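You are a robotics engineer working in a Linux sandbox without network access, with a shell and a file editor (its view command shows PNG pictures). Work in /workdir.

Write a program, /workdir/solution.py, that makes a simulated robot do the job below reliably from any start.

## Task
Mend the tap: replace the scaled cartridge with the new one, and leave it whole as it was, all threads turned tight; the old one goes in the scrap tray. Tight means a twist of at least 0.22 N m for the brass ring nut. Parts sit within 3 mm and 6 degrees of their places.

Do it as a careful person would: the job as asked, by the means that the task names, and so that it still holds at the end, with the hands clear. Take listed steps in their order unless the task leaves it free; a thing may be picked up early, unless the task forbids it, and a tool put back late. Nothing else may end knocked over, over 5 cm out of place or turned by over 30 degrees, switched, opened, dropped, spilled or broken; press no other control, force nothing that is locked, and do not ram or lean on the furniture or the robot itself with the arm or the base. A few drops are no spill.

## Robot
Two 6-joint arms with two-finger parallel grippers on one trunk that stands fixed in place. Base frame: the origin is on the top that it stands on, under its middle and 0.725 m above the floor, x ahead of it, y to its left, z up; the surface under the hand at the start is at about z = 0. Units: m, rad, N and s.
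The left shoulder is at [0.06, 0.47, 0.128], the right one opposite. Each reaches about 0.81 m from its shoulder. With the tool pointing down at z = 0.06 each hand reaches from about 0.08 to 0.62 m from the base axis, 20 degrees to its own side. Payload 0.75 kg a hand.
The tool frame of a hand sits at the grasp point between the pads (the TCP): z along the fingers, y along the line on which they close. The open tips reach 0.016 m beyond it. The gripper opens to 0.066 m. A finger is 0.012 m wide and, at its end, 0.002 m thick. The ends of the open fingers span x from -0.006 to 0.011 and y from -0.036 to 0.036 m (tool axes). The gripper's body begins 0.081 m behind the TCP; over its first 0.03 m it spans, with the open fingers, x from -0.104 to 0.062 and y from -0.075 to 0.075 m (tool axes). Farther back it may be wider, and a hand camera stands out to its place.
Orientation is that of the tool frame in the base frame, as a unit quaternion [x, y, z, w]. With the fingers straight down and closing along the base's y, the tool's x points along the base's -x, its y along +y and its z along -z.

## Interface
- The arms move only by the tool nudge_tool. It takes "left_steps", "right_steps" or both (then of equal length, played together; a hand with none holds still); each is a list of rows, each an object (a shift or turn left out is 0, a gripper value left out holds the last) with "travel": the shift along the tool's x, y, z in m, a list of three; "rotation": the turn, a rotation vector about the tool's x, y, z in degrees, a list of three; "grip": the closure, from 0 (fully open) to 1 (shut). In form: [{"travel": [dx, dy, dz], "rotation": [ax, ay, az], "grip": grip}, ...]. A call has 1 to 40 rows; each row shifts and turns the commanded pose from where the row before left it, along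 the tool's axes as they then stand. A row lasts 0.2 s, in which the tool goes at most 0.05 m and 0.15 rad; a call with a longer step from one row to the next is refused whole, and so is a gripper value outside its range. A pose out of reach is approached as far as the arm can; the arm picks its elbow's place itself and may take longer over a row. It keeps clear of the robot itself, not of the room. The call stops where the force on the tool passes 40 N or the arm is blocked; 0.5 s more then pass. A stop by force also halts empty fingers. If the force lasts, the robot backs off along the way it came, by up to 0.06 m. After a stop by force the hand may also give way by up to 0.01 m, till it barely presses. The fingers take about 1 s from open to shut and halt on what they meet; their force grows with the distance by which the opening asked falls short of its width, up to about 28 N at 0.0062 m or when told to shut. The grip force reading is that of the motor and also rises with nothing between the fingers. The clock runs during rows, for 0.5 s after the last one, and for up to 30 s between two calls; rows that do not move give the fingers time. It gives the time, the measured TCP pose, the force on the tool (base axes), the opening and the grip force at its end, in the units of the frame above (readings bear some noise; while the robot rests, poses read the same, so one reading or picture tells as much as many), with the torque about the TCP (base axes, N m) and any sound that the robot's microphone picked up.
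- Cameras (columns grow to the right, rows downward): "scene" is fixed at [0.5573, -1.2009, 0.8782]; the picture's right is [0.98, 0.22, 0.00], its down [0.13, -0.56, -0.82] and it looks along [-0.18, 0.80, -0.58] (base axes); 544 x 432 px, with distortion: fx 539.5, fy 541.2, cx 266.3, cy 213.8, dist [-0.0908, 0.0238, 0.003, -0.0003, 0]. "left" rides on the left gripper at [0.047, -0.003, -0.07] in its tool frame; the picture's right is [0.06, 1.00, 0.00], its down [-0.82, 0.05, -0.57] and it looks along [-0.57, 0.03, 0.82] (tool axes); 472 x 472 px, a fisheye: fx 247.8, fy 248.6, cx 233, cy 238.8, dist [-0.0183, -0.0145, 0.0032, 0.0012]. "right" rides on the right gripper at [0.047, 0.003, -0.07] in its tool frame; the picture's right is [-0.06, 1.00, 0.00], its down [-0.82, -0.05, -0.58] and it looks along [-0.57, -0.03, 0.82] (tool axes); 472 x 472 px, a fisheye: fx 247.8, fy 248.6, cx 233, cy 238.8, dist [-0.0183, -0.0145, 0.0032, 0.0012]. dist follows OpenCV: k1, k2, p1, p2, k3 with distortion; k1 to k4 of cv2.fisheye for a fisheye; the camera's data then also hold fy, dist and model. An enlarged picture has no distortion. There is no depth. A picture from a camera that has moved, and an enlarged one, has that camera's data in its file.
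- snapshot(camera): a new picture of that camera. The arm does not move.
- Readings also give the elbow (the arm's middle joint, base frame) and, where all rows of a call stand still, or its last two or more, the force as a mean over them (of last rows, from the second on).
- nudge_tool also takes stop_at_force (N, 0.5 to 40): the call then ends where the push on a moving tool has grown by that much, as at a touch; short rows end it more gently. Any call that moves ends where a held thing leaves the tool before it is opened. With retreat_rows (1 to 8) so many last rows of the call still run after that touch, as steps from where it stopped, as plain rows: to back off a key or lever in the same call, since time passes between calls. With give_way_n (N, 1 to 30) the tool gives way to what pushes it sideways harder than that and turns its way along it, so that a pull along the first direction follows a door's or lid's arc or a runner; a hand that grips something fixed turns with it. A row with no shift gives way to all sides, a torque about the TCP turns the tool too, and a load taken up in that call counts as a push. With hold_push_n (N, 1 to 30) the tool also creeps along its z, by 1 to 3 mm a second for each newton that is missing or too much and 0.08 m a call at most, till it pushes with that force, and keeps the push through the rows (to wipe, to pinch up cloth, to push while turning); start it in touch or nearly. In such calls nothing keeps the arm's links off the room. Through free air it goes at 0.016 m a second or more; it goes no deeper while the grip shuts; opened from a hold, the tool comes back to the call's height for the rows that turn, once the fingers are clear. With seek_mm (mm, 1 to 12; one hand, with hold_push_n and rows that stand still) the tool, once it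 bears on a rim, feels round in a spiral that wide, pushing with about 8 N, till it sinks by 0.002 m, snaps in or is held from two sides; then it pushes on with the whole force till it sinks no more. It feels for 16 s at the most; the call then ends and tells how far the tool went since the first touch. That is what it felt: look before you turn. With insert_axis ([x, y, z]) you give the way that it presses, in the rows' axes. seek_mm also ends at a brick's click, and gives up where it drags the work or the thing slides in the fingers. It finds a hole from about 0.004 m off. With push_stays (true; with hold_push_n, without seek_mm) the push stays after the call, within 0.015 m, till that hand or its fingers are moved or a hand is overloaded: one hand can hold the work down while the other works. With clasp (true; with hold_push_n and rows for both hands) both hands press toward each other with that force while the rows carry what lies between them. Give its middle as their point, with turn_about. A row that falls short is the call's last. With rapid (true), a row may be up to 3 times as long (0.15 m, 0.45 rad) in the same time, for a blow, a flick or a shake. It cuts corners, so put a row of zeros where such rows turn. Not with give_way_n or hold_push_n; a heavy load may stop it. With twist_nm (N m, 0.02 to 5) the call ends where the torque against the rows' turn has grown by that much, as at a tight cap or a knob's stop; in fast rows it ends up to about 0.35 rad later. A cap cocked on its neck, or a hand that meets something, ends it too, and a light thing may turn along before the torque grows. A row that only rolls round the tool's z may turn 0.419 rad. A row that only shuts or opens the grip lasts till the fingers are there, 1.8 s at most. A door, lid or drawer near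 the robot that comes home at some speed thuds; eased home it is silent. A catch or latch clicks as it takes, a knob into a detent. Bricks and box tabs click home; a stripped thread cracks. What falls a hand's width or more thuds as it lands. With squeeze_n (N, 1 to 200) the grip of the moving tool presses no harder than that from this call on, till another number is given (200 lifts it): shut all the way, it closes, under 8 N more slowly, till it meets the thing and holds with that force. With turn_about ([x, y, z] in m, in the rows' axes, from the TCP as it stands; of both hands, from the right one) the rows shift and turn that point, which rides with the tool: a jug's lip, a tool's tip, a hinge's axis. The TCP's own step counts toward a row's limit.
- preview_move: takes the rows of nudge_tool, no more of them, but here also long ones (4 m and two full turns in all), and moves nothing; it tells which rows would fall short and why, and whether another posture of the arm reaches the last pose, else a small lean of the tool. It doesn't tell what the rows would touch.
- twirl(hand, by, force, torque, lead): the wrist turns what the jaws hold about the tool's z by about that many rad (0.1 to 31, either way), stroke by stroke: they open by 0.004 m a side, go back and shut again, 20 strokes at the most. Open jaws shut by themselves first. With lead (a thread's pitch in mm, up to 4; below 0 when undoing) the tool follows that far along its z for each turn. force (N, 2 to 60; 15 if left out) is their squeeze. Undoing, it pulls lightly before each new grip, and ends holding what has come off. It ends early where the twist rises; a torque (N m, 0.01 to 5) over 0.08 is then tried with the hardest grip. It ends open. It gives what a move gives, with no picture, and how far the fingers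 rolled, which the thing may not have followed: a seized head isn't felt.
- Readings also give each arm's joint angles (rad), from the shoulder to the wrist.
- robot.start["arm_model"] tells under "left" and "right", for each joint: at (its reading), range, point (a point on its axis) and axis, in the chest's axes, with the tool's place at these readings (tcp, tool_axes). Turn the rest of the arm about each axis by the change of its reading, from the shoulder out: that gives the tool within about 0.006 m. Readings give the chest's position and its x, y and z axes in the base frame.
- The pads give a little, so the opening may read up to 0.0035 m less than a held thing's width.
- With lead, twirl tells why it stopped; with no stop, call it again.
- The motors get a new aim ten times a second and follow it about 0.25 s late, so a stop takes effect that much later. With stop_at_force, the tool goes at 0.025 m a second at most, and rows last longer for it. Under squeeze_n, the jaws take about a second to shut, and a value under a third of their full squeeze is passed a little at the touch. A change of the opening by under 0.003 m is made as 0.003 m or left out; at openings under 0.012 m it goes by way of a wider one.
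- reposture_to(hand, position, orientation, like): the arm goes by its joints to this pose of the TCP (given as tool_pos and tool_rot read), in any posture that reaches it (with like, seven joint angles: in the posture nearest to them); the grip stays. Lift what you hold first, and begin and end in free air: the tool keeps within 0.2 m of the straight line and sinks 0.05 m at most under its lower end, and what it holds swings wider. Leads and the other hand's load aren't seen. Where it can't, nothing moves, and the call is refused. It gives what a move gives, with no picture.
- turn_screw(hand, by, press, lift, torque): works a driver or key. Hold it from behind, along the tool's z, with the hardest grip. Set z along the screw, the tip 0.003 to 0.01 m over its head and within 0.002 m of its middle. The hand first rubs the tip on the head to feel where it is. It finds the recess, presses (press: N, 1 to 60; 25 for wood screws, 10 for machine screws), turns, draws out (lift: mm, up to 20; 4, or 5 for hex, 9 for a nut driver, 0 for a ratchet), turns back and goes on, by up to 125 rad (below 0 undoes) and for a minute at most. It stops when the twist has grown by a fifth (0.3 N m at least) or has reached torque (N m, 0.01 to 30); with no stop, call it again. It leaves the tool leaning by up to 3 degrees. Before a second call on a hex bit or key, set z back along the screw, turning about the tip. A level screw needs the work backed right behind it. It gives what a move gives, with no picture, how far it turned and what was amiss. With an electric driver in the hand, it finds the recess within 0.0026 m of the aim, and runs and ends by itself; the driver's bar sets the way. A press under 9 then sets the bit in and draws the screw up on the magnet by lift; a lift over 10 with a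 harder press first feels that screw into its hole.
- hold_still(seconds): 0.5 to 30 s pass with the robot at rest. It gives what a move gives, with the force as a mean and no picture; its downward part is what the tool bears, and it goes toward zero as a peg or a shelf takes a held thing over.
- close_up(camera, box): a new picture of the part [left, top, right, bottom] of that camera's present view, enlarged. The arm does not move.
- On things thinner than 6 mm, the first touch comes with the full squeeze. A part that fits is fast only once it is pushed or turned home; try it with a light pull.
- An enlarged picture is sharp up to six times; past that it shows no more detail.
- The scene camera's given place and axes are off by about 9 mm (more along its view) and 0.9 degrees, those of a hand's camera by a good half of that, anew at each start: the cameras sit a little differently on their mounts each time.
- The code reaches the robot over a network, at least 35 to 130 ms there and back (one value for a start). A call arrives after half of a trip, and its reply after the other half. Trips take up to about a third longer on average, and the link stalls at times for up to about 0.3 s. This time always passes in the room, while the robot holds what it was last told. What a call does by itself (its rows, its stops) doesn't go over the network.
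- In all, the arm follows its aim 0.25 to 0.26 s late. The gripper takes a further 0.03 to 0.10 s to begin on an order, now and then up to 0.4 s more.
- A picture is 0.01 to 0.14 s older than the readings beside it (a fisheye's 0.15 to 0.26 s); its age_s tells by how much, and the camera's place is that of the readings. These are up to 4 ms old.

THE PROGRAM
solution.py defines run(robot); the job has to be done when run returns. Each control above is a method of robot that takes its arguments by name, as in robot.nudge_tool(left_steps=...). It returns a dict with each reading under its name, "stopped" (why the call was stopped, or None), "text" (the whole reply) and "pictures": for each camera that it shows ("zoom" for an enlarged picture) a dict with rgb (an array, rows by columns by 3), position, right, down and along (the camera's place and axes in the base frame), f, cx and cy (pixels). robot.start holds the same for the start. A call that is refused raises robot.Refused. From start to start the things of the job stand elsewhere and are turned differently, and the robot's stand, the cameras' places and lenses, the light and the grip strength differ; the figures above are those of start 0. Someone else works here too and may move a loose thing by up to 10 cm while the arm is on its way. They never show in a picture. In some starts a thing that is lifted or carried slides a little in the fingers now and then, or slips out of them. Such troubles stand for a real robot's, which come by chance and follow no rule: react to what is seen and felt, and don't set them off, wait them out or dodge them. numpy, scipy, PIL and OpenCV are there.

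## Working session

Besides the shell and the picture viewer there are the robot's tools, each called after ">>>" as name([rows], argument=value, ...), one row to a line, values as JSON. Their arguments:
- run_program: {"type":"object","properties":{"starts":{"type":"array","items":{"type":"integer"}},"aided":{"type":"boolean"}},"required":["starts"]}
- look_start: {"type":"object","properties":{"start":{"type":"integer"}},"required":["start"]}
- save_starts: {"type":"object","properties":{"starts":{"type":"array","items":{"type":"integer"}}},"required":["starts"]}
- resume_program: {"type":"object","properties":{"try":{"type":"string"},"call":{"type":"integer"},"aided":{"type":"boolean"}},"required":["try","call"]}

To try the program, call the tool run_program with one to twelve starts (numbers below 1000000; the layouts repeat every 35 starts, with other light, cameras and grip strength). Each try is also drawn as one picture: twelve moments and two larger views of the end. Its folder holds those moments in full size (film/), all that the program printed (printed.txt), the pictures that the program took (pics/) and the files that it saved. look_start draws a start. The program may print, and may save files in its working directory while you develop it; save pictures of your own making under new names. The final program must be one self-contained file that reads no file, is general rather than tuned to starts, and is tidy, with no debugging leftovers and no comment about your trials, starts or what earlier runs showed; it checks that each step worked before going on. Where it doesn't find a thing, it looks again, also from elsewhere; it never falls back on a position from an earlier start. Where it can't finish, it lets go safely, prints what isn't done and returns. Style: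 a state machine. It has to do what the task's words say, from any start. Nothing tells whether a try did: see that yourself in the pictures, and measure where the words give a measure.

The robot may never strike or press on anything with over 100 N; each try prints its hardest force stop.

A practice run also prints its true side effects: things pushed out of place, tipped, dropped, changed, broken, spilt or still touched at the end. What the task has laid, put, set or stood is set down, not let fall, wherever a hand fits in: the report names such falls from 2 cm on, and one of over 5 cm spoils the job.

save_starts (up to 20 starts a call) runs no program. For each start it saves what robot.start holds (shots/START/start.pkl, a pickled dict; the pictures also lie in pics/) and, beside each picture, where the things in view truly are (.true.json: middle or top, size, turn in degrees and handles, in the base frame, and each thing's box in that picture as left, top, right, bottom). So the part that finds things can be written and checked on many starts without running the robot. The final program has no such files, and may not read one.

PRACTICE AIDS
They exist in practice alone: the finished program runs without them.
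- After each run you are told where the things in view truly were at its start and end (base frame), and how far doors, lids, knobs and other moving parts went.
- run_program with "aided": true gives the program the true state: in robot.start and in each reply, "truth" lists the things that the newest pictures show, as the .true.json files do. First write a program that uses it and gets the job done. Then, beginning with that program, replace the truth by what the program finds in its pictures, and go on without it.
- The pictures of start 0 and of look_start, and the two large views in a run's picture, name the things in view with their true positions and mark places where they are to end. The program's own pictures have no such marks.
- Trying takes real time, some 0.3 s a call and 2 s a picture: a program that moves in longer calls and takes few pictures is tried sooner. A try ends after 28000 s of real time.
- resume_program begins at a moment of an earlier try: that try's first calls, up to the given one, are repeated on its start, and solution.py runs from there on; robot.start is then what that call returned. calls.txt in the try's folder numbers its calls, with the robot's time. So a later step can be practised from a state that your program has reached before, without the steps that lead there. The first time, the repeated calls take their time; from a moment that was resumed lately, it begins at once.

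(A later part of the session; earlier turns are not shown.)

```bash
cd /workdir && cat src/p4_scene.py
```

```text
# ---------------------------------------------------------------- the plate and the lever's dots

def tap_hides(eye, points):
    """Which points (tap frame) the whole tap may hide from the eye."""
    hidden = behind(((0.031, 0.045, 0.12), (0.023, 0.12, 0.146)), eye, points)
    for x in np.arange(-0.035, -0.12, -0.013):
        bars = [(0.013, 0.06, 0.092)] + [(0.013, 0.138, 0.146)] * int(x > -0.08)
        hidden |= behind(bars, eye - [x, 0, 0], points - [x, 0, 0])
    return hidden


def plate_outline(view, tap):
    """The plate's silhouette that the view can show: points, outward and tangent directions, in the tap frame."""
    eye = apply(inv(tap), view.pose[:3, 3])
    points, outward, along = joined(box_outline(eye, PLATE_MIDDLE, PLATE_HALF, 0.003, 0.003))
    shown = view.shows_beyond(apply(tap, points)) & ~tap_hides(eye, points)
    return points[shown], outward[shown], along[shown]


def plate_marks(view, tap, reach):
    """Where the view shows the plate's outline: its points (tap frame), their pixels and normals."""
    points, outward, along = plate_outline(view, tap)
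    pixels, normals = in_picture(view, tap, points, outward, along)
    if not len(points):
        return points, pixels, normals
    offsets, colours = view.profiles(pixels, normals, reach + 3)
    fall = -gaussian_filter1d(blueness(colours), 2.5, axis=1, order=1, mode="nearest")
    pixels += peaks(offsets, fall * (np.abs(offsets) <= reach))[:, None] * normals
    offsets, colours = view.profiles(pixels, normals, 7)
    inner, outer = colours[:, offsets <= -3].mean(1), colours[:, offsets >= 3].mean(1)
    tint = colours[..., 2] * np.exp(-blueness(outer))[:, None] - colours[..., 0]
    fall = -gaussian_filter1d(tint, 2.0, axis=1, order=1, mode="nearest")
    pixels += peaks(offsets, fall * (np.abs(offsets) <= 2.5))[:, None] * normals
    good = (blueness(inner) > np.maximum(blueness(outer) + 0.15, 0.08)) & (outer[:, 1] > 0.3 * inner[:, 1])
    good &= view.inside(pixels, 6)
    return points[good], pixels[good], normals[good]


def on_each_side(points):
    """How many of these points of the plate's outline lie on its sides that face along x, and along y."""
    return (np.abs(points[:, :2]) > PLATE_HALF[:2] - 0.003).sum(0)


def mark_misses(view, tap, marks, camera=None):
    points, pixels, normals = marks
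    return ((view.project(apply(tap, points), camera) - pixels) * normals).sum(1)


def fit_plate(view, tap, reaches, spread):
    """Pull the tap's pose onto the plate in one view. Gives it with the marks that it fits."""
    for reach in reaches:
        marks = plate_marks(view, tap, reach)
        change = solve(lambda x: mark_misses(view, tap @ motion(x), marks), np.zeros(6), max(reach / 3, 0.7), spread)
        tap = tap @ motion(change)
    close = np.abs(mark_misses(view, tap, marks)) < 1
    return tap, [column[close] for column in marks]


def centre_on_plate(view, tap):
    """Shift a rough pose of the tap onto the blue patch nearby."""
    top = Map(view, raised(tap, 0.04), 0.2, 0.002)
    blue = blur(blueness(top.rgb), 1.0)
    patch = np.clip((blue - np.median(blue[top.seen]) - 0.1) / 0.2, 0, 1) * top.seen
    steps = np.abs(np.arange(-45, 46) * top.cell)
    shape = np.where((steps < PLATE_HALF[0]) & (steps[:, None] < PLATE_HALF[1]), 1.0, -2.0)
    cell, = summits(cv2.filter2D(patch, -1, shape, borderType=cv2.BORDER_CONSTANT), 1, 1)
    return pose(tap[:3, :3], top.points[cell] * LEVEL)


def blue_patches(view, place, within):
    """Middles of patches near a place that are of the plate's size and bluer than what lies round them."""
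    top = Map(view, pose(place=[*view.tool[:2, 3], 0.04]), 0.4, 0.005)
    blue = blur(blueness(top.rgb), 1.0)
    raw = np.clip(blue * 100 + 128, 0, 255).astype(np.uint8)
    ground = cv2.morphologyEx(raw, cv2.MORPH_OPEN, cv2.getStructuringElement(cv2.MORPH_ELLIPSE, (13, 13)))
    patch = np.clip((blue - np.percentile(ground[top.seen] / 100 - 1.28, 90) - 0.1) / 0.2, 0, 1) * top.seen
    size = blur(patch * (norm(top.points[..., :2] - place[:2], axis=-1) < within + 0.03), 9)
    return [top.points[cell] for cell in summits(size, 2, 30) if size[cell] > 0.1]


def find_dots(view, place, half):
    """The pose of a lever that stands upright near this place, by its blue and its red dot; or None."""
    top = Map(view, pose(place=place + LEVER.height * UP), half, 0.0007)
    blue, red = ((blur(tint, 2) - blur(tint, 7)) * top.seen for tint in (blueness(top.rgb), redness(top.rgb)))
    pairs = [(min(blue[b], red[r]), top.points[b], top.points[r])
             for b in summits(blue, 8, 8) for r in summits(red, 8, 8)
             if abs(norm(top.points[b] - top.points[r]) - 0.01) < 0.0015]
    strength, blue_dot, red_dot = max(pairs, key=lambda pair: pair[0], default=(0, None, None))
    if strength < 0.15:
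        return None
    rotation = turned(heading(red_dot - blue_dot) - np.pi / 2)
    return pose(rotation, (blue_dot + red_dot) / 2 - rotation @ DOTS.mean(0))


def dot_middles(view, lever):
    """The middles of the blue and the red dot, for a lever whose pose is roughly known."""
    middles = []
    for dot, tint in zip(DOTS, ([-1, 0, 1], [1, -1, 0])):
        top = Map(view, lever @ pose(place=dot), 0.0065, 0.0002)
        strength = top.rgb @ tint
        strength -= np.median(strength)
        weights = np.clip(strength / max(strength.max(), 1), 0.3, 0.7) - 0.3 + 1e-9
        middles.append(np.average(top.points.reshape(-1, 3), 0, weights.ravel()))
    return np.array(middles)


def dot_marks(view, tap):
    """Marks, as plate_marks gives them, for the dots of the lever on the tap."""
    pixels = view.project(dot_middles(view, tap @ pose(place=LEVER.seat * UP)))
    return np.repeat(DOTS + LEVER.seat * UP, 8, 0), np.repeat(pixels, 8, 0), np.tile(np.eye(2), (8, 1))


def along_dots(view, lever):
    """The lever's pose, turned about its axis to agree with its dots."""
    blue, red = apply(inv(lever), dot_middles(view, lever))
    return lever @ pose(turned(heading(red - blue) - np.pi / 2))


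# ---------------------------------------------------------------- the scene

class Scene:
    """What the hand camera has found out about the tap and the things round it."""

    def __init__(self, arm):
        self.arm = arm
        self.lookouts = cycle(LOOKOUTS)
        self.tap = None
        self.tray = None
        self.fitted = {part: part.seat for part in (LEVER, DOME, NUT, OLD)}    # in the tap, at these heights
        self.loose = {}           # the pose of each part that lies about, as last seen
        self.unseen = set()       # the parts that have to be looked for
        self.grey = None          # the board's colour
        self.board = None         # its corners
        self.spots = None         # points of the board, and the free room round each
        self.room = None

    # --- the tap

    def find_tap(self):
        """Look down from one place after another for a blue plate, and from over it for the lever's dots."""
        arm = self.arm
        for bearing, distance in islice(self.lookouts, len(LOOKOUTS)):
            place = arm.shoulder * LEVEL + turned(bearing) @ [distance, 0, 0.32]
            arm.travel(pose(down(bearing, -0.25), place))
            for patch in blue_patches(arm.snapshot(), arm.shoulder, REACH):
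                arm.travel(pose(down(arm.bearing(patch)), [*patch[:2], place[2]]))
                for middle in blue_patches(arm.snapshot(), patch, 0.1):
                    foot = np.r_[middle[:2], LEVER.seat]
                    lever = find_dots(arm.close_up(foot + LEVER.height * UP, [0.06, 0.06, 0]), foot, 0.06)
                    if lever is not None:
                        self.tap = at_height(lever, 0.0)
                        return
        raise Trouble("the tap was not found")

    def over_tap(self, roll, place, lean=(0, 0)):
        """A pose of the tool, given in axes on the tap that point away from the shoulder."""
        axes = pose(turned(self.arm.bearing(self.tap[:, 3])), self.tap[:3, 3])
        return axes @ pose(about([*lean, 0]) @ down(-roll), place)

    def calibrate(self):
        """Fit the tap's pose and the arm's errors to views of the plate and the dots from all sides."""
        arm, free, views, marks = self.arm, [0.01] * 3 + [0.04] * 3, [], []
        for roll, place, lean in CALIBRATION_VIEWS:
            arm.move(arm.within_reach(self.over_tap(roll, place, lean)))
            view = arm.close_up(apply(self.tap, [0, 0, 0.06]), [0.08, 0.08, 0.04])
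            tap, found = fit_plate(view, centre_on_plate(view, self.tap), (25, 15, 8, 4, 3), free)
            if not views and len(found[0]) > 60:
                self.tap = pose(turned(yaw_of(tap)), apply(tap, [0, 0, 0.08]) * LEVEL)
            views.append(view)
            marks.append(found)
        rough, x = self.tap, np.zeros(15)
        spread = [0.02, 0.02, 0.05] + [0.005] + [0.01, 0.01, 0.05, 0.05, 0.03] + [0.005] * 6

        def misses(x):
            self.tap = rough @ pose(turned(x[2]), [x[0], x[1], 0])
            arm.correct(x[3:])
            return np.concatenate([mark_misses(view, self.tap, found, arm.tool(view.q) @ arm.mount)
                                   for view, found in zip(views, marks)])

        for scales in ((50, 15, 5, 2), (2, 1), (2, 1)):
            for scale in scales:
                x = solve(misses, x, scale, spread, 2)
            agreed = np.split(np.abs(misses(x)) < 1.5, np.cumsum([len(found[0]) for found in marks])[:-1])
            for k, view in enumerate(views):
                view.tool = arm.tool(view.q)
                view.pose = view.tool @ arm.mount
                tap, found = fit_plate(view, self.tap, (8, 3), free)
                marks[k] = joined([found, dot_marks(view, tap)])
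        if min(map(np.sum, agreed)) < 45 or (np.abs(x / spread)[3:] > 3.5).any():
            arm.correct(np.zeros(12))
            raise Trouble("the views of the plate do not agree")

    def fit_tap(self, guess, reaches):
        """Take the tap's pose from a close view of its plate. False if the plate is not near the guess."""
        view = self.arm.close_up(apply(guess, PLATE_MIDDLE), [0.085, 0.085, 0.015])
        tap, marks = fit_plate(view, guess, reaches, [0.003, 0.003, 1e-6, 1e-6, 1e-6, 0.03])
        found, shown = on_each_side(marks[0]), on_each_side(plate_outline(view, tap)[0])
        if found.sum() < 25 or (found < 0.4 * shown - 4).any():
            return False
        self.tap = pose(turned(yaw_of(tap)), tap[:3, 3] * LEVEL)
        return True

    def check_tap(self):
        """The tap stands loose: follow its small shifts, from above it."""
        if not self.fit_tap(self.tap, (12, 6, 3)):
            raise Trouble("the tap is not where it was")

    def follow_tap(self):
        """Find the tap again, wherever it has been moved."""
        for view in self.views_from(self.tap[:3, 3], (0.0, 1.2, 2.4, -1.2, -2.4)):
            for turn in (0.0, 0.25, -0.25, 0.5, -0.5):
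                if self.fit_tap(centre_on_plate(view, self.tap @ pose(turned(turn))), (25, 15, 8, 4, 3)):
                    return
        raise Trouble("the tap was not found again")

    # --- the parts

    def tint(self, view, points):
        """The blueness of these points in the view, taken from that of the board."""
        return np.median(blueness(view.sample(view.project(points)[None]))) - blueness(self.grey)

    def looks_like(self, part, view, frame):
        """Whether the colours at this pose are the part's."""
        if part is LEVER and upright(frame):
            blue, red = view.sample(view.project(apply(frame, DOTS))[None])[0]
            return blueness(blue) - blueness(self.grey) > 0.2 and redness(red) - redness(self.grey) > 0.2
        stem = apply(frame, 0.004 * circle(0.004)[0] + part.hold * UP)
        if (part is OLD or part is NEW and not upright(frame)) and self.tint(view, stem) > BRASS:
            return False
        radius, _, top = part.solids[0]
        points = apply(frame, 0.85 * radius * circle(radius)[0] + top * UP)
        points = points[view.shows(points)]
        return len(points) >= 10 and part.tints[0] < self.tint(view, points) < part.tints[1]

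    def match(self, part, view, guess, reach):
        """The part's pose within this reach of the guess, and the share of its outline that the view confirms."""
        grain = max(reach / 14, 0.001)
        steps = np.arange(-reach, reach + grain / 2, grain)
        frame = likeliest(part, view, [pose(place=[x, y, 0]) @ guess for x in steps for y in steps], grain)
        spread = [0.003, 0.003, *((0.0002, 1e-4, 1e-4) if upright(guess) else (0.001, 0.04, 0.04)), 0.05]
        frame, share = refine(part, view, frame, pose(place=part.middle(frame)), spread)
        return frame, share * (self.looks_like(part, view, frame) and self.plausible(part, frame))

    def locate(self, part, guess, reach=0.012, changes=()):
        """The pose of a part that rests within this reach of the guess, as it is or after one of the changes."""
        size = (0.05 if part is LEVER or changes or not upright(guess) else part.radius) + reach
        view = self.arm.close_up(part.middle(guess), [size, size, part.height / 2])
        guesses = [guess @ change for change in changes]
        if part is not LEVER or not upright(guess):
            guesses.append(guess)
        elif (dots := find_dots(view, guess[:3, 3], reach + 0.02)) is not None:
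            guesses, reach = [dots], 0.001
        matches = [self.match(part, view, frame, reach) for frame in guesses]
        frame, share = max(matches, key=lambda pair: pair[1], default=(guess, 0.0))
        if share < (0.35 if part in CARTRIDGES and not upright(frame) else 0.5):
            return None
        return along_dots(view, frame) if part is LEVER and upright(frame) else frame

    def on_tap(self, part, rises=()):
        """The pose of the part if it is seen in its place on the tap, or over it by one of the rises; else None."""
        for roll in (0.0, 1.2, -1.2):
            self.arm.travel(self.over_tap(roll, [0, 0, part.seat + part.height + 0.05]))
            self.check_tap()
            frame = self.locate(part, raised(self.tap, part.seat), 0.003, [pose(place=rise * UP) for rise in rises])
            if frame is not None:
                return frame
        return None

    def in_hand(self):
        """The pose of the held part in the tool frame, seen anew, or None. It may have slid or swung."""
        part, tool = self.arm.part, self.arm.tool()
        guess, pads = tool @ self.arm.grasp, tool @ pose(place=PAD)
        view = self.arm.close_up(part.middle(guess), [0.04, 0.04, part.height / 2])
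        spread = [0.002, 0.0005, 0.001, 0.003, 0.02, 0.03 if part is LEVER else 0.003]
        best, most = refine(part, view, guess, pads, spread)
        for grain in (0.0015, 0.003):
            steps = np.arange(-4, 5) * grain
            frames = [pads @ motion([x, 0, z, 0, swing / 0.03, 0]) @ inv(pads) @ guess
                      for x in steps for z in steps for swing in steps]
            frame, share = refine(part, view, likeliest(part, view, frames, grain), pads, spread)
            if share > most + 0.05:
                best, most = frame, share
        if most < 0.5:
            return None
        return inv(tool) @ (along_dots(view, best) if part is LEVER else best)

    def views_from(self, place, rolls=(-2.4, -1.2, 0.0, 1.2, 2.4)):
        """Wide views to all sides from over a place, one after the other."""
        for roll in rolls:
            self.arm.travel(pose(down(self.arm.bearing(place) - roll), [*place[:2], 0.25]))
            yield self.arm.snapshot()

    def views_all_over(self, *first):
        """Wide views from the given places, then from over the tap and from either side of it."""
        shoulder, tap = self.arm.shoulder, self.tap[:3, 3]
        for place in (*first, *(shoulder + turned(turn) @ (tap - shoulder) for turn in (0.0, 0.45, -0.45))):
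            yield from self.views_from(place, (0.0, 1.2, 2.4, -1.2, -2.4))

    def sightings(self, part, view):
        """Places over which the view shows a small thing of about the part's colour."""
        rise, eye = 0.7 * part.solids[0][2], view.pose[:3, 3]
        top = Map(view, raised(self.tap, BOARD + rise), 0.5, 0.003)
        around = cv2.medianBlur(top.rgb.astype(np.uint8), 35).astype(np.float32)
        odd = norm(np.log((top.rgb + 20) / (around + 20)), axis=-1)
        tint = blueness(top.rgb) - blueness(self.grey)
        odd = np.clip(odd / 0.3 - 0.5, 0, 1) * (tint > part.tints[0]) * (tint < part.tints[1])
        odd *= top.seen & ~tap_hides(apply(inv(self.tap), eye), apply(inv(self.tap), top.points))
        size = blur(odd, 4) - blur(odd, 14)
        for way in (top.points[cell] - eye for cell in summits(size, 4, 12) if size[cell] > 0.2):
            for level in (PLATE_TOP, BOARD, 0.0):
                place = self.ground(eye + way * (level + rise - eye[2]) / way[2])
                if place[2] >= level:
                    break
            if self.off_board(place) < 0.15:
                yield place

    def plausible(self, part, frame):
        """Whether the part can be there. Seen from its side, a flat part looks like many a thing off the board."""
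        middle = part.middle(frame)
        if on_side(frame) and part not in CARTRIDGES and (self.off_board(middle) > 0 or middle[2] > 0.05):
            return False
        return all(other is part or norm(middle - other.middle(its)) > 0.03 for other, its in self.loose.items())

    def spot(self, part, place, changes):
        """Look for a loose part that stands at the place or has fallen over there, and note its pose if it is seen."""
        frame = self.locate(part, pose(place=place), 0.035 if part is LEVER else 0.02, changes)
        if frame is not None:
            self.loose[part] = frame
        return frame is not None

    def spot_part(self, part, view):
        """Look closely at each sighting of the part in the present view. True if one of them is the part."""
        return any(self.spot(part, place, falls(part)) for place in self.sightings(part, view))

    def confirm(self, part):
        """Go over to a part that was seen from afar, and see how it lies. False if it is not there."""
        arm, middle = self.arm, part.middle(self.loose[part])
        for roll in (0.0, 1.2):
            arm.travel(pose(down(arm.bearing(middle) - roll), [*middle[:2], TRAVEL]) @ pose(place=[0.05, 0, 0]))
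            if self.spot(part, self.ground(middle), falls(part)) and norm(part.middle(self.loose[part]) - middle) < 0.025:
                return True
        del self.loose[part]
        return False

    def spot_on_tap(self, part):
        """Whether the part is in its place. A cartridge may also be part way in, or lie in the mouth of the tap."""
        frame = self.on_tap(part, np.arange(0.01, 0.031, 0.005) if part in CARTRIDGES else ())
        if frame is not None:
            self.fitted[part] = frame[2, 3]
            return True
        tilted = [toppled(part, yaw, tilt) for yaw in YAWS for tilt in (0.4, 0.7, 1.0, 1.3, np.pi / 2)]
        return part in CARTRIDGES and self.spot(part, apply(self.tap, (part.rim - 0.005) * UP), tilted)

    def search(self, part):
        """Find a part that is not where it was thought to be: round there first, then all over."""
        self.unseen.add(part)
        self.fitted.pop(part, None)
        last = [self.loose.pop(part)[:3, 3]] if part in self.loose else []
        near_tap = all(norm(place[:2] - self.tap[:2, 3]) < 0.05 for place in last)
        if not (near_tap and self.spot_on_tap(part)
                or any(self.spot_part(part, view) and self.confirm(part) for view in self.views_all_over(*last))):
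            raise Trouble(f"the {part.name} was not found")
        self.unseen.remove(part)

    # --- the tray and the board

    def spot_tray(self, view):
        """Take the tray's pose from the view if that shows enough of it."""
        top = Map(view, raised(self.tap, 0.033), 0.6, 0.004)
        red = (redness(top.rgb) - redness(self.grey) > 0.65) & top.seen
        red = cv2.morphologyEx(red.astype(np.uint8), cv2.MORPH_OPEN, np.ones((3, 3)))
        count, labels = cv2.connectedComponents(cv2.dilate(red, np.ones((9, 9))))
        for label in range(1, count):
            points = top.points[(labels == label) & (red > 0)]
            middle, sides, angle = cv2.minAreaRect(points[:, :2].astype(np.float32))
            if np.abs(np.sort(sides) - 2 * TRAY_HALF).max() < 0.022 and len(points) * top.cell ** 2 > 0.008:
                yaw = np.radians(angle + 90 * (sides[0] > sides[1]))
                self.tray = pose(turned(yaw), [*middle, TRAY_FLOOR])
                return True
        return False

    def find_tray(self):
        last = [] if self.tray is None else [self.tray[:3, 3]]
        if not any(self.spot_tray(view) for view in self.views_all_over(*last)):
            raise Trouble("the scrap tray was not found")

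    def in_tray(self, part):
        """See where the tray is now, and whether the part is in it."""
        self.find_tray()
        return part in self.loose and self.ground(part.middle(self.loose[part]))[2] == TRAY_FLOOR

    def survey(self):
        """Find the tray, the new cartridge and the free parts of the board."""
        view = self.arm.snapshot()
        ring = apply(self.tap, 0.105 * circle(0.105)[0] + BOARD * UP)
        self.grey = np.median(view.sample(view.project(ring[view.shows(ring)])[None])[0], axis=0)
        bare = taken = 0
        for view in self.views_from(self.tap[:3, 3]):
            top = Map(view, raised(self.tap, BOARD), 0.45, 0.004)
            shade = np.log((blur(top.rgb, 0.7) + 8) / (self.grey + 8))
            grey = (np.ptp(shade, axis=-1) < 0.2) & (np.abs(shade[..., 1]) < 0.6)
            bare, taken = bare + (top.seen & grey), taken + (top.seen & ~grey)
            if self.tray is None:
                self.spot_tray(view)
            if NEW not in self.loose:
                self.spot_part(NEW, view)
        room = cv2.distanceTransform((bare > taken).astype(np.uint8), cv2.DIST_L2, 5) * top.cell
        labels = cv2.connectedComponents((room > 0.01).astype(np.uint8))[1]
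        beside_tap = (norm(top.points - self.tap[:3, 3], axis=-1) < 0.13) & (room > 0.02)
        board = np.isin(labels, labels[beside_tap])
        if not board.any():
            raise Trouble("no free place was seen on the board")
        self.spots, self.room = top.points[board], room[board]
        self.board = cv2.boxPoints(cv2.minAreaRect(self.spots[:, :2].astype(np.float32)))

    def off_board(self, place):
        return 0.0 if self.board is None else -cv2.pointPolygonTest(self.board, tuple(place[:2]), True)

    def ground(self, place):
        """The point under this place on the plate, the tray, the board or the table."""
        for frame, half, level in ((self.tap, PLATE_HALF, PLATE_TOP), (self.tray, TRAY_HALF, TRAY_FLOOR)):
            if frame is not None and (np.abs(apply(inv(frame), place))[:2] < half[:2]).all():
                return np.r_[place[:2], level]
        return np.r_[place[:2], 0.0 if self.off_board(place) > 0.02 else BOARD]

    def obstacles(self, but=None):
        """Points on the tap and on the things that lie about."""
        spout = [[x, y, z] for x in np.arange(-0.125, 0, 0.01) for y in (-0.01, 0.01) for z in (0.065, 0.09)]
        plate = list(product(np.linspace(-0.06, 0.06, 13), np.linspace(-0.07, 0.07, 15), (0.02, 0.03, PLATE_TOP)))
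        column = surface(((0.028, 0.06, 0.08), (0.028, 0.1, 0.12), (0.006, 0.13, 0.137)))
        clouds = [apply(self.tap, np.vstack([spout, plate, column]))]
        if self.tray is not None:
            steps = np.linspace(-1, 1, 14)
            rim = [(*(TRAY_HALF * (x, y)), 0.021) for x in steps for y in steps if max(abs(x), abs(y)) == 1]
            clouds.append(apply(self.tray, rim))
        for part, frame in self.loose.items():
            if part is not but:
                clouds.append(apply(frame, bulk(part)))
        return np.vstack(clouds)

    def avoid(self, place):
        self.room[norm(self.spots - place, axis=1) < 0.04] = 0.0

    def free_spot(self):
        """A place to stand a part: well on the board, clear of all else, and with room for a leaning hand."""
        points, spots, shoulder = self.obstacles(), self.spots[:, :2], self.arm.shoulder[:2]
        clear = cKDTree(points[:, :2]).query(spots)[0]
        backward = unit(shoulder - spots) @ turned(SKEW)[:2, :2].T
        way = cKDTree(points[points[:, 2] > 0.05, :2]).query(spots + 0.11 * backward)[0]
        from_tap, from_shoulder = norm(spots - self.tap[:2, 3], axis=1), norm(spots - shoulder, axis=1)
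        lacks = np.maximum([3 * (0.055 - self.room), 2 * (0.08 - clear), 0.11 - way, 0.16 - from_tap,
                            np.abs(from_shoulder - 0.35) - 0.12], 0).sum(0)
        return self.spots[np.argmin(10 * lacks + from_tap + 0.3 * from_shoulder)]
```

```bash
cd /workdir && cat src/p5_job.py
```

```text
# ---------------------------------------------------------------- handling parts

class Hand:
    """Takes, carries and puts parts, and checks that it has them."""

    def __init__(self, arm, scene):
        self.arm, self.scene = arm, scene

    # --- taking

    def approaches(self, part, frame):
        """Orientations of the tool that take a part across its width, each with a cost."""
        if part in CARTRIDGES and not upright(frame):
            return self.approaches_to_stem(frame)
        if on_side(frame):
            yaws = [(heading(frame[:, 2]) + half, 0) for half in (0, np.pi)]
        elif part is LEVER:
            turns = (0, 0.6, -0.6) if upright(frame) else (0,)
            yaws = [(yaw_of(frame) + half + turn, half + abs(turn)) for half in (0, np.pi) for turn in turns]
        else:
            yaws = [(self.arm.bearing(frame[:, 3]) + turn, abs(turn)) for turn in np.arange(-2.4, 2.5, 0.3)]
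        return [(down(yaw, lean), 0.1 * cost + lean) for yaw, cost in yaws for lean in LEANS]

    def approaches_to_stem(self, frame):
        """The same for a cartridge on its side. Best are those along its stem, for they can stand it up."""
        for turn, lean, sign in product(np.linspace(-1.5, 1.5, 13) * SKEW, LEANS, (1, -1)):
            fingers = down(self.arm.bearing(frame[:, 3]) + turn, lean)[:, 2]
            across = sign * unit(np.cross(fingers, frame[:3, 2]))
            rotation = np.c_[np.cross(across, fingers), across, fingers]
            if abs(across[2]) < 0.35 and lean_of(rotation) > -0.35:
                slant = abs(lean_of(frame[:3, :3].T @ rotation))
                yield rotation, abs(across[2]) + 0.1 * abs(turn) + (slant if slant < 0.85 else 1.5 + lean)

    def grasps(self, part, frame):
        """Poses of the tool, within the arm's reach, that take the part where it is, each with a cost."""
        arm = self.arm
        for rotation, cost in self.approaches(part, frame):
            goal = pose(rotation, part.pads(frame)) @ pose(place=-PAD)
            at_tap = raised(self.scene.tap, part.seat) @ inv(frame) @ goal
            if arm.suits(goal) and (part is not LEVER or not upright(frame) or abs(arm.roll(at_tap)) < ROLL - 0.2):
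                yield goal, cost

    def best_grasp(self, part, frame):
        """The tool's pose and the fingers' opening that keep clearest of all else."""
        points = self.scene.obstacles(part)
        rated = [(cost - 10 * opening + 200 * max(0.012 - clearance(goal, opening, points), 0), goal, opening)
                 for goal, cost in self.grasps(part, frame)
                 for opening in np.minimum(part.width + np.array([0.012, 0.03]), OPEN)]
        if not rated:
            raise Trouble(f"the {part.name} is out of reach")
        return min(rated, key=lambda rating: rating[0])[1:]

    def close_on(self, part, frame, goal):
        """From right above the goal, come down to it and shut the fingers on the part."""
        arm = self.arm
        arm.descend(raised(goal, part.height - part.hold + 0.011), fine=0.004)
        arm.trim(goal, within=0.0015)
        if not arm.descend(raised(goal, 0.0005), fine=0.0015) and arm.height() > goal[2, 3] + 0.003:
            raise Trouble(f"the fingers met something over the {part.name}")
        arm.open_to(0.0)
        if abs(arm.gap - part.width) > 0.0025:
            raise Trouble(f"the fingers did not get the {part.name}")
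        arm.part, arm.grasp = part, inv(arm.tool()) @ frame
        arm.grasp[1, 3] = 0.0

    def take_on_tap(self, part, foot, yaw, lean=0.0, pad=PAD):
        """Shut the fingers on a part of the tap whose foot is at this height."""
        arm, scene = self.arm, self.scene

        def goal():
            return pose(down(yaw, lean), apply(scene.tap, (foot + part.hold) * UP)) @ pose(place=-pad)

        arm.open_to(OPEN)
        arm.travel(raised(goal(), 0.055))
        scene.check_tap()
        self.close_on(part, raised(scene.tap, foot), goal())

    def draw_off(self, limit):
        """Pull the gripped part off the tap. False if it stays there."""
        arm, part = self.arm, self.arm.part
        if not arm.pull(part.rim - part.seat + 0.006, limit):
            self.check()
            arm.ease()
            return False
        del self.scene.fitted[part]
        self.scene.unseen.discard(part)
        arm.move(arm.within_reach(at_height(arm.tool(), TRAVEL)), 0.008)
        self.check()
        return True

    def pull_off(self, part, yaw, lean=0.0):
        self.scene.unseen.add(part)       # unless it comes off in the fingers
        self.take_on_tap(part, self.scene.fitted[part], yaw, lean)
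        if not self.draw_off(35):
            raise Trouble(f"the {part.name} did not come off")

    def take_up(self, part):
        """Take up a loose part as it rests."""
        arm, scene = self.arm, self.scene
        guess = scene.loose[part]
        goal, opening = self.best_grasp(part, guess)
        arm.open_to(OPEN)
        arm.travel(raised(goal, 0.055))
        frame = scene.locate(part, guess)
        if frame is None:
            scene.search(part)
            frame = scene.loose.get(part)
            if frame is None or norm(part.pads(frame) - part.pads(guess)) > 0.008:
                raise Trouble(f"the {part.name} was not where it had been")
            arm.travel(raised(goal, 0.055))
        scene.loose[part] = frame
        change = norm(frame - guess, axis=0)
        if change[2] > 0.4 or part is LEVER and change[0] > 0.15:
            raise Trouble(f"the {part.name} has been turned")
        arm.open_to(opening)
        self.close_on(part, frame, pose(place=part.pads(frame) - part.pads(guess)) @ goal)
        del scene.loose[part]
        arm.move(raised(arm.tool(), 0.04), 0.008)
        self.check()

    def pick_up(self, part):
        """Get a loose part into the fingers from above. One that has fallen over is stood up first."""
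        for _ in range(4):
            if self.arm.part is None:
                self.take_up(part)
            if self.holds_from_above():
                return
            self.park()
        raise Trouble(f"the {part.name} could not be stood up")

    # --- holding

    def holds(self):
        return self.arm.part is not None and self.arm.gap > 0.45 * self.arm.part.width

    def check(self):
        """Make sure that the part is still held, and see how it lies. True if the fingers have it squarely."""
        arm, part = self.arm, self.arm.part
        if not self.holds():
            raise Trouble(f"the {part.name} has left the fingers")
        seen = self.scene.in_hand() if self.holds_from_above() else None
        if seen is None:
            return False
        arm.grasp, pads = seen, apply(inv(seen), PAD)
        return abs(arm.gap - part.width) < 0.002 and norm(pads[:2]) < 0.005 and pads[2] < part.height + 0.004

    def foot(self):
        return (self.arm.tool() @ self.arm.grasp)[:3, 3]

    def slant(self):
        """The lean that the tool has when the held part is upright."""
        return lean_of(inv(self.arm.grasp))

    def holds_from_above(self):
        return -0.4 < self.slant() < 1.1

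    def resting(self, place):
        """The held part's pose on the place, turned to suit the arm: upright, unless it is held too far aslant."""
        arm, slant = self.arm, self.slant()
        yaw = arm.bearing(place) + (0.0 if self.holds_from_above() else SKEW)
        fingers_along_x = pose(turned((np.pi if slant < -0.4 else 0.0) - yaw_of(inv(arm.grasp))))
        rest = pose(turned(yaw)) if -0.9 < slant < 1.1 else toppled(arm.part, yaw)
        return pose(place=place) @ rest @ fingers_along_x

    # --- putting

    def let_go(self):
        """Open the fingers and draw them up clear."""
        arm = self.arm
        arm.ease()
        arm.open_to(min(arm.gap + 0.03, OPEN))
        arm.part = None
        arm.move(arm.within_reach(at_height(arm.tool(), min(arm.height() + 0.06, 0.3))), 0.012)
        arm.open_to(OPEN)

    def lower(self, rest):
        """From high over it, lower the held part to about this pose, until it rests. Gives its pose then."""
        arm, place = self.arm, rest[:3, 3]
        goal = rest @ inv(arm.grasp)
        for _ in range(8):
            if not arm.reaches(raised(goal, 0.04)):
                goal = pose(about(-0.06 * goal[:3, 1]), place) @ pose(place=-place) @ goal
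        arm.move(arm.within_reach(raised(goal, 0.07)))
        arm.descend(raised(goal, -0.02), arm.grasp[:3, 3], coarse=0.005)
        foot = self.foot()
        if foot[2] > place[2] + 0.012 or not self.holds():
            self.scene.avoid(place)
            raise Trouble(f"the {arm.part.name} could not be set down")
        return pose(rest[:3, :3], [*foot[:2], place[2]])

    def set_down(self, place):
        """Lower the held part until it rests on the place, let go, and see that it is there."""
        arm, scene, part = self.arm, self.scene, self.arm.part
        arm.travel(raised(self.resting(place) @ inv(arm.grasp), 0.075))
        self.check()
        scene.loose[part] = self.lower(self.resting(place))
        self.let_go()
        frame = scene.locate(part, scene.loose[part])
        if frame is None:
            scene.search(part)
        else:
            scene.loose[part] = frame

    def lower_leaning(self, place, lean):
        """Rest the held part on the place, whichever way up it is with the fingers at this lean."""
        arm = self.arm
        frame = pose(down(arm.bearing(place) + SKEW, lean), place) @ pose(place=-PAD) @ arm.grasp
        rest = raised(frame, place[2] - apply(frame, surface(arm.part.solids))[:, 2].min())
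        arm.travel(raised(rest @ inv(arm.grasp), 0.075))
        return self.lower(rest)

    def turn_over(self, place):
        """Right the held nut, dome or lever by quarter turns, and leave it on the place.

        For each one it is pressed on the board while the fingers swing round it, then lifted and swung back.
        The lever goes from its side onto its top, and from there with its handle over the top."""
        arm, part = self.arm, self.arm.part
        frame = arm.tool() @ arm.grasp
        rising = frame[:3, :3] @ ([-1, 0, -1] if part is LEVER else UP)
        first, last = SWING if rising[:2] @ arm.tool()[:2, 0] > 0 else SWING[::-1]
        rest = self.lower_leaning(place, lean_of(arm.tool()))
        for _ in range(1 - round(frame[2, 2])):
            arm.swing(first)
            arm.grasp = inv(arm.tool()) @ rest
            rest = self.lower_leaning(place, last)
        self.scene.loose[part] = rest
        self.let_go()
        self.scene.search(part)

    def park(self):
        """Put the held part, if any, on a free place of the board."""
        if self.arm.part is not None:
            put = self.set_down if self.arm.part in CARTRIDGES or self.holds_from_above() else self.turn_over
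            put(self.scene.free_spot())

    def put_on_tap(self):
        """Lower the held part into its place in the tap and let go."""
        arm, scene, part = self.arm, self.scene, self.arm.part

        def seated():
            seat = raised(scene.tap, part.seat)
            return (seat if part is LEVER else self.resting(seat[:3, 3])) @ inv(arm.grasp)

        clear = (part.rim if part is NEW else LEVER.rim) + 0.025 - part.seat
        arm.travel(raised(seated(), clear))
        if not self.check():
            self.park()
            raise Trouble(f"the {part.name} lay badly in the fingers")
        scene.check_tap()
        goal, tip, arm.snapped = seated(), arm.grasp[:3, 3], False
        arm.move(raised(goal, clear - 0.005), 0.005)
        poised = raised(goal, part.rim - part.seat + 0.003)
        if arm.descend(poised, tip, fine=0.0015):
            arm.trim(poised, tip, 0.0005)
            arm.descend(raised(poised, -0.009), tip, fine=0.0015, coarse=0.0015)
        if self.holds() and self.foot()[2] > max(part.rim - 0.004, part.seat + 0.002):
            arm.ease()
            arm.seek()
        borne = not arm.descend(raised(goal, -0.01), tip, part.push, 0.003, 0.003, gain=0.2)
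        if part is not NEW:       # the tap now hides most of a cartridge
            self.check()
        if not (borne and self.holds()) or self.foot()[2] > part.seat + 0.006:
            raise Trouble(f"the {part.name} did not go in")
        scene.fitted[part] = part.seat
        if part is LEVER:
            self.align_lever()
        self.let_go()

    def align_lever(self):
        """Turn the held lever on its stem until it is in line with the spout."""
        arm = self.arm
        arm.ease()
        for _ in range(3):
            askew = wrap(yaw_of(arm.tool() @ arm.grasp) - yaw_of(self.scene.tap))
            if abs(askew) > 0.025:
                arm.spin(askew, 0.03)
                self.check()

    def press_home(self, part, gap):
        """Press on the part's top with the fingertips, until it snaps in or bears a firm push."""
        arm, top = self.arm, apply(self.scene.tap, (part.seat + part.height) * UP)
        goal = pose(down(arm.bearing(top)), top) @ pose(place=-TIP)
        arm.travel(raised(goal, 0.03))
        arm.open_to(gap)
        arm.descend(raised(goal, 0.005), TIP)
        arm.trim(goal, TIP)
        arm.descend(raised(goal, -0.004), TIP)
        push = 0.0
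        while not (arm.snapped or arm.stopped) and arm.borne < 34 and push < 45:
            if abs(arm.height() - goal[2, 3]) > 0.004:
                break
            arm.push_more(3.0)
            push += 3.0
        if not arm.stopped:
            arm.push_more(-push)
        arm.move(raised(arm.tool(), 0.04), 0.008)
        arm.open_to(OPEN)


class Wrench:
    """Turns the ring nut with the fingers, stroke by stroke."""

    def __init__(self, hand):
        self.hand, self.arm, self.scene = hand, hand.arm, hand.scene
        self.foot = NUT_HOME      # the nut's height, reckoned from its turns
        self.idle = 0.0           # the twist that the wrist's own friction takes

    def grip(self, roll):
        """Take the nut afresh with the wrist at this roll."""
        arm, tap = self.arm, self.scene.tap
        yaw = arm.bearing(tap[:, 3]) - roll
        if arm.part is None:
            return self.hand.take_on_tap(NUT, self.foot, yaw, pad=PAD * UP)
        arm.open_to(OPEN)
        arm.part = None
        goal = pose(down(yaw), apply(tap, (self.foot + NUT.hold + PAD[2]) * UP))
        arm.move(raised(arm.tool(), 0.03), 0.012)
        arm.spin(arm.joints(goal)[5] - arm.q[5], 0.35)
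        self.idle = abs(arm.mean_twist())
        self.hand.close_on(NUT, raised(tap, self.foot), goal)

    def turn(self, angle, step, **options):
        """Turn the gripped nut, clockwise if the angle is above zero."""
        arm, before = self.arm, self.arm.q[5]
        arm.spin(angle, step, PITCH, **options)
        self.foot = np.clip(self.foot - PITCH * (arm.q[5] - before) / (2 * np.pi), NUT_HOME, NUT.seat)
        if not self.hand.holds() or norm(arm.miss(self.scene.tap, ORIGIN)) > 0.008:
            raise Trouble("the fingers slid off the nut")

    def undo(self):
        """Unscrew the nut and lift it off."""
        self.grip(STROKE / 2)
        for _ in range(8):
            if self.foot >= NUT.seat and self.hand.draw_off(13):
                return
            if self.arm.q[5] < 0:
                self.grip(STROKE / 2)
            self.turn(-STROKE, 0.15)
        raise Trouble("the nut did not come off")

    def run_down(self):
        """Screw the nut on until it is tight. False if it does not get so."""
        for _ in range(8):
            self.grip(-STROKE / 2)
            self.turn(STROKE, 0.06, twist_nm=0.18)
            if self.arm.stopped and self.pull_tight():
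                return self.foot < NUT_HOME + PITCH
        return False

    def pull_tight(self):
        """With a fresh grip, turn on in small steps until the twist is well over tight."""
        arm, most = self.arm, 0.0
        self.grip(arm.roll(arm.tool()) % (np.pi / 6) - np.pi / 3 * np.sign(arm.q[5]))
        for _ in range(12):
            self.turn(0.03, 0.04)
            most = max(most, arm.mean_twist() - max(self.idle, 0.1))
            if most > 1.55 * TIGHT:
                break
        arm.spin(-most / STIFFNESS[5], 0.1)
        return most > 1.25 * TIGHT


# ---------------------------------------------------------------- the job

class Job:
    """The state machine. Each state is a method that checks its own work and names the next state.

    A state that fails is tried again after recover(), which brings up to date where the tap and the parts are."""

    def __init__(self, robot):
        self.robot = robot
        self.arm = Arm(robot, "right")
        self.scene = Scene(self.arm)
        self.hand = Hand(self.arm, self.scene)
        self.wrench = Wrench(self.hand)

    def run(self):
        state, failures, troubled = self.make_room, Counter(), False
        while state is not None:
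            try:
                if troubled:
                    self.recover()
                state, troubled = state(), False
            except (Trouble, self.robot.Refused) as trouble:
                failures[state], troubled = failures[state] + 1, True
                if failures[state] == ATTEMPTS:
                    return self.give_up(state, trouble)
        print("The tap is mended, and the scaled cartridge is in the scrap tray.")

    def back_off(self):
        """Get the hand up clear: with a free part that it holds, without one that sits in the tap."""
        arm, scene, part = self.arm, self.scene, self.arm.part
        if self.hand.holds() and part not in scene.fitted:
            if arm.pull(np.clip(TRAVEL - arm.height(), 0.0, 0.04), 25):
                return
        if part is not None and not (self.hand.holds() and part in scene.fitted):
            scene.loose[part] = pose(place=[*arm.tool()[:2, 3], BOARD])
            scene.unseen.add(part)
        self.hand.let_go()

    def recover(self):
        self.back_off()
        if self.scene.grey is not None:
            self.scene.follow_tap()
            for part in list(self.scene.unseen):
                self.scene.search(part)

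    def give_up(self, state, trouble):
        for step in (self.back_off, self.hand.park, self.hand.park, self.back_off):
            with suppress(Trouble, self.robot.Refused):
                step()
        print(f"Not done: the step '{state.__name__.replace('_', ' ')}' and all after it, because {trouble}.")

    # --- finding things

    def make_room(self):
        other = Arm(self.robot, "left")
        rest = pose(down(0.0), other.shoulder + [0.22, -0.02, 0.17])
        if other.tool()[1, 3] < rest[1, 3] - 0.1:
            other.move(rest)
        return self.find_the_tap

    def find_the_tap(self):
        self.scene.find_tap()
        self.scene.calibrate()
        return self.look_round

    def look_round(self):
        self.scene.survey()
        if self.scene.tray is None:
            self.scene.find_tray()
        if NEW not in self.scene.loose:
            self.scene.search(NEW)
        return self.take_lever_off

    # --- taking the tap apart

    def bearing(self):
        return self.arm.bearing(self.scene.tap[:, 3])

    def take_lever_off(self):
        if LEVER in self.scene.fitted:
            self.hand.pull_off(LEVER, yaw_of(self.scene.tap))
        self.hand.park()
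        return self.take_dome_off

    def take_dome_off(self):
        if DOME in self.scene.fitted:
            self.hand.pull_off(DOME, self.bearing())
        self.hand.park()
        return self.take_nut_off

    def take_nut_off(self):
        if NUT in self.scene.fitted:
            self.wrench.undo()
        self.hand.park()
        return self.scrap_old_cartridge

    def scrap_old_cartridge(self):
        hand, scene = self.hand, self.scene
        if not scene.in_tray(OLD):
            if OLD in scene.fitted:
                lean = abs(lean_of(hand.best_grasp(OLD, scene.tray)[0]))
                hand.pull_off(OLD, self.bearing(), lean)
            hand.pick_up(OLD)
            hand.set_down(scene.tray[:3, 3])
            if not scene.in_tray(OLD):
                raise Trouble("the scaled cartridge is not in the tray")
        return self.put_new_cartridge_in

    # --- putting it together

    def fit(self, part):
        """Put the part in its place unless it is there, and see it there."""
        scene = self.scene
        if part not in scene.fitted:
            self.hand.pick_up(part)
            self.hand.put_on_tap()
        frame = scene.on_tap(part)
        if frame is None:
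            scene.unseen.add(part)
            raise Trouble(f"the {part.name} is not seen in its place")
        return frame

    def snap_on(self, part, gap):
        self.hand.press_home(part, gap)
        if not self.arm.snapped:
            self.hand.pull_off(part, yaw_of(self.scene.tap))
            raise Trouble(f"the {part.name} did not snap in")

    def put_new_cartridge_in(self):
        self.fit(NEW)
        return self.screw_nut_on

    def screw_nut_on(self):
        self.fit(NUT)
        if not self.wrench.run_down():
            self.wrench.undo()
            raise Trouble("the nut did not come tight at the end of its thread")
        self.hand.let_go()
        self.scene.check_tap()
        return self.put_dome_on

    def put_dome_on(self):
        self.fit(DOME)
        self.snap_on(DOME, 0.03)
        self.fit(DOME)
        return self.put_lever_on

    def put_lever_on(self):
        self.align_lever(np.radians(3))
        self.snap_on(LEVER, 0.0)
        self.align_lever(np.radians(4.5))
        return self.draw_back

    def align_lever(self, within):
        yaw = yaw_of(self.fit(LEVER))
        if abs(wrap(yaw - yaw_of(self.scene.tap))) > within:
            self.hand.pull_off(LEVER, yaw)
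            raise Trouble("the lever was not in line with the spout")

    def draw_back(self):
        self.arm.travel(self.scene.over_tap(0.0, [-0.05, 0.0, 0.28]))


def run(robot):
    Job(robot).run()
```

```bash
cd /workdir && cat dev/spy.py dev/f3.py; cat tools/mk tools/sm; cat dev/sub.py; wc -l src_030/*.py
```

```text
# ================= dev harness (not part of the final program)
import pickle, time, traceback
def tilt(frame): return np.arccos(np.clip(frame[2, 2], -1.0, 1.0))
np.set_printoptions(precision=1, suppress=True, linewidth=200)
_LOG = open('log.txt', 'w'); _S = dict(n=0, truth={}, last=None, views=[], job=None, t=0, free=[])
def log(*a): _LOG.write(f"{_S['n']} " + ' '.join(str(x) for x in a) + '\n'); _LOG.flush()
class Spy:
    def __init__(s, robot): s.r = robot; s.start = robot.start; s.Refused = robot.Refused; s.note(robot.start); _S['first'] = dict(_S['truth'])
    def note(s, r):
        _S['now'] = {t['name']: t for t in r.get('truth') or [] if 'centre' in t}; _S['truth'].update(_S['now'])
    def __getattr__(s, name):
        def f(**kw):
            _S['n'] += 1; r = _S['last'] = getattr(s.r, name)(**kw)
            _S.setdefault('trace', []).append(dict(n=_S['n'], name=name, fn=[f.name for f in traceback.extract_stack()[-7:-1]], kw=kw, r={k: v for k, v in r.items() if k not in ('pictures', 'text', 'truth')}, truth=r.get('truth') if r.get('pictures') else None, tap=_S['job'] and _S['job'].scene.tap))
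            if r.get('pictures'): s.note(r); _S['pic'] = list(r['pictures'].values())[0]
            if r['stopped']: log('STOP', r['stopped'][:130].replace('; the commanded pose is now the measured one', ''))
            if r.get('heard'): log('HEARD', r['heard'], 'fz', r['right_ft_force'][2])
            return r
        return f
def _true(part):
    t = _S['now'].get(part.name); 
    if t is None or 'W' not in _S: return None
    return apply(_S['W'], t['centre']), t['yaw'], t.get('tilt', 0), t['size']
def _err(part, F):
    t = _true(part)
    if t is None: return ''
    loc = lambda p: apply(inv(_S['job'].scene.tap), p) * 1000
    if F is None: return f'TRUE at {loc(t[0])} tilt {t[2]}'
    return f"err {(apply(F, [-.027 * (part is LEVER), 0, part.height / 2]) - t[0]) * 1000} tilt {np.degrees(tilt(F)):.0f}/{t[2]}"
def _hook(cls, name, after):
    f = getattr(cls, name)
    def g(self, *a, **k):
        r = f(self, *a, **k); after(self, r, *a, **k); return r
    g.__name__ = name; setattr(cls, name, g)
def _keep(kind, part, guess, res=None):
    a = _S['job'].arm; p = dict(_S['pic']); p['rgb'] = cv2.imencode('.png', p['rgb'])[1]
    _S['views'].append(dict(kind=kind, n=_S['n'], part=part and part.name, guess=guess, res=res, pic=p, tool=a.tool(), mount=a.mount, gap=a.gap, tap=_S['job'].scene.tap, grey=_S['job'].scene.grey, true=part and _true(part), W=_S.get('W'), now=_S['now']))
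_refine = refine
def refine(*a, **k):
    r = _refine(*a, **k); _S.setdefault('sh', []).append(round(float(r[1]), 2)); return r
def _sh(): return max(_S.pop('sh', [0]))
def _cal(self, r):
    a = self.arm; d = _S['first'].get('chrome dome')
    if d: _S['W'] = self.tap @ inv(pose(turned(np.radians(d['yaw'] + 90)), [*d['centre'][:2], 0]))
    _S['tap0'] = self.tap
    log('calib', self.tap[:2, 3] * 1000, round(np.degrees(yaw_of(self.tap)) - 90, 1), 'lift', round(a.lift * 1000, 1), np.degrees(a.offsets[1:]), (a.mount - a.told_mount)[:3, 3] * 1000)
def _loc(self, r, part, guess, *a, **k):
    _keep('locate', part, guess, r); log('locate', part.name, None if r is None else apply(inv(self.tap), r[:3, 3]) * 1000, '' if r is None or part is not LEVER else 'yaw %.1f' % np.degrees(wrap(yaw_of(r) - yaw_of(self.tap))), _sh(), _err(part, r))
def _inh(self, r):
    part, grasp = self.arm.part, self.arm.grasp
    _keep('hand', part, grasp, r); log('hand', part.name, None if r is None else f"{r[:3, 3] * 1000} d {(r - grasp)[:3, 3] * 1000} {np.degrees(rotvec(r[:3, :3] @ grasp[:3, :3].T))}", _sh(), self.arm.gap, _err(part, None if r is None else self.arm.tool() @ r))
_fp = fit_plate
def fit_plate(*a):
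    r = _fp(*a); _S['marks'] = np.r_[on_each_side(r[1][0]), on_each_side(plate_outline(a[0], r[0])[0])]; return r
def _tap(self, r, guess, reaches):
    d = inv(_S['tap0']) @ self.tap; t = _S['now'].get('mixer tap body'); e = ''
    if t and 'W' in _S: e = 'err %s' % ((apply(self.tap, [-.0313, 0, .06]) - apply(_S['W'], t['centre']))[:2] * 1000)
    if not r or min(_S['marks']) < 18: _keep('tap', None, None)
    log('tap', r, _S['marks'], d[:2, 3] * 1000, round(np.degrees(yaw_of(d)), 1), e)
def _tray(self, r, view, *a):
    t = _S['truth'].get('scrap tray'); _keep('tray', None, None)
    if r: log('tray', apply(inv(self.tap), self.tray[:3, 3])[:2] * 1000, '' if not (t and 'W' in _S) else (self.tray[:3, 3] - apply(_S['W'], t['centre']))[:2] * 1000)
def _desc(self, r, goal, tip=PAD, *a, **k):
    h = _S['job'].hand
    if not r: log(' touch', 'tip', apply(inv(_S['job'].scene.tap) @ self.tool(), tip) * 1000, 'fz', self.borne)
def _rd(self, r, reply):
    if self.side == 'right' and _S.get('trace'): _S['trace'][-1].update(tool=self.tool(), q=self.q)
_hook(Arm, 'read', _rd)
_steer = Arm.steer
def _st(self, goal, rise, *a, **k):
    z = self.height(); _steer(self, goal, rise, *a, **k)
    if abs(rise) > .0025 and (self.height() - z) / rise > .85: _S['free'].append((np.sign(rise), self.borne))
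Arm.steer = _st
_hook(Scene, 'calibrate', _cal); _hook(Scene, 'locate', _loc); _hook(Scene, 'in_hand', _inh); _hook(Scene, 'fit_tap', _tap); _hook(Scene, 'spot_tray', _tray); _hook(Arm, 'descend', _desc)
_hook(Arm, 'seek', lambda self, r: log(' SEEK ->', apply(inv(_S['job'].scene.tap), _S['job'].hand.foot()) * 1000))
_hook(Arm, 'mean_twist', lambda self, r: _S.setdefault('tw', []).append(f'{np.degrees(self.q[5]):.0f}:{r * 100:.0f}'))
_hook(Wrench, 'pull_tight', lambda self, r: log('TIGHT', r, 'foot', round(self.foot * 1000, 1), 'grip', _S['last'].get('right_grasp_force'), 'gap', self.arm.gap, *_S.pop('tw')[-9:]))
_hook(Scene, 'in_tray', lambda self, r, f: log('in_tray', r))
_pull = Arm.pull
def _pl(self, *a):
    n = _S['n']; r = _pull(self, *a); F = np.array([d['r']['right_ft_force'] for d in _S['trace'][n:]] or [[0, 0, 0]])
    log(' pull', self.part and self.part.name, r, 'fz', F[:, 2].min(), 'side', round(norm(F[:, :2], axis=1).max())); return r
Arm.pull = _pl
_init = Trouble.__init__
def _tr(self, *a): log('TROUBLE', *a, 'gap', _S['job'] and _S['job'].arm.gap); _init(self, *a)
Trouble.__init__ = _tr
def run(robot):
    job = _S['job'] = Job(Spy(robot)); t = time.process_time()
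    try: job.run()
    finally:
        f = np.array(_S['free'] or [(0, 0)]); d = f[f[:, 0] < 0, 1]
        log('end cpu', round(time.process_time() - t), 'drag', np.percentile(d, [10, 50, 90]) if len(d) else '')
        pickle.dump(_S['views'], open('views.pkl', 'wb')); pickle.dump((_S['trace'], _S.get('W')), open('trace.pkl', 'wb'))
# test: drop lever, dome, nut in a random attitude from ~10 cm, recover, repeat
_rng=np.random.default_rng(); _park=Hand.park; _left={LEVER:2,DOME:2,NUT:2}
def _toss(job):
    a,s=job.arm,job.scene; p=s.free_spot(); lean=_rng.uniform(1.6,1.9)
    a.travel(pose(down(a.bearing(p)+1.3,.5),[*p[:2],.22])); a.move(pose(down(a.bearing(p)+1.3,lean),[*p[:2],.2]))
    part=a.part; a.open_to(OPEN); a.nudge([row()]*3); a.open_to(0.); log('=== DROP',part.name)
    a.move(pose(down(a.bearing(p)+1.3,0),[*p[:2],.22])); raise Trouble('injected')
def _wrap(name,part):
    f=getattr(Job,name)
    def g(self):
        _S['toss']=part in self.scene.fitted; nxt=f(self)
        self.hand.pick_up(part); log('=== HELD',part.name)
        if _left[part]: _left[part]-=1; _toss(self)
        self.hand.park(); return nxt
    g.__name__=name; setattr(Job,name,g)
def _pk(self):
    part=self.arm.part
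    if part and _S.pop('toss',0): _left[part]-=1; _toss(_S['job'])
    _park(self)
Hand.park=_pk
for n,p in (('take_lever_off',LEVER),('take_dome_off',DOME),('take_nut_off',NUT)): _wrap(n,p)
Job.scrap_old_cartridge=lambda self: None
def _sw(self,r,lean):
    F=np.array([d['r']['right_ft_force'] for d in _S['trace'][-14:]]); self.snapshot(); t=_true(self.part)
    log(' swing',round(lean,2),'fz',F[:,2].min(),F[:,2].max(),'side',round(norm(F[:,:2],axis=1).max()),'gap',self.gap,'true tilt',t and t[2])
_hook(Arm,'swing',_sw)
#!/bin/bash
cd /workdir; if [ "$1" = final ]; then cat src/p*.py > solution.py; else cat src/p*.py dev/spy.py $1 > solution.py; fi; python -m pyflakes solution.py 2>/dev/null | head; python -c "import ast;ast.parse(open('solution.py').read())"
#!/bin/bash
# sm RUN [lines]: troubles of each start
for d in /workdir/runs/$1_start*; do s=${d##*start}; echo "== $s $(grep -h TIGHT $d/log.txt | awk '{printf "%s grip %s %s; ",$3,$7,$NF}')"; /workdir/tools/lg $1 $s 100 | grep -E "TROUBLE|SEEK|hand.*None" | head -${2:-6}; done
import os; os.chdir('/workdir')
def sub(f,a,b,n=1):
    f={1:'src/p1_base.py',2:'src/p2_arm.py',3:'src/p3_parts.py',4:'src/p4_scene.py',5:'src/p5_job.py'}.get(f,f)
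    s=open(f).read(); assert s.count(a)>=1,(f,a); open(f,'w').write(s.replace(a,b) if n==0 else s.replace(a,b,n))
def between(f,a,b,new):
    f={1:'src/p1_base.py',2:'src/p2_arm.py',3:'src/p3_parts.py',4:'src/p4_scene.py',5:'src/p5_job.py'}.get(f,f)
    s=open(f).read(); i=s.index(a); j=s.index(b,i); open(f,'w').write(s[:i]+new+s[j:])
  290 src_030/p1_base.py
  265 src_030/p2_arm.py
  153 src_030/p3_parts.py
  450 src_030/p4_scene.py
  490 src_030/p5_job.py
 1648 total
```

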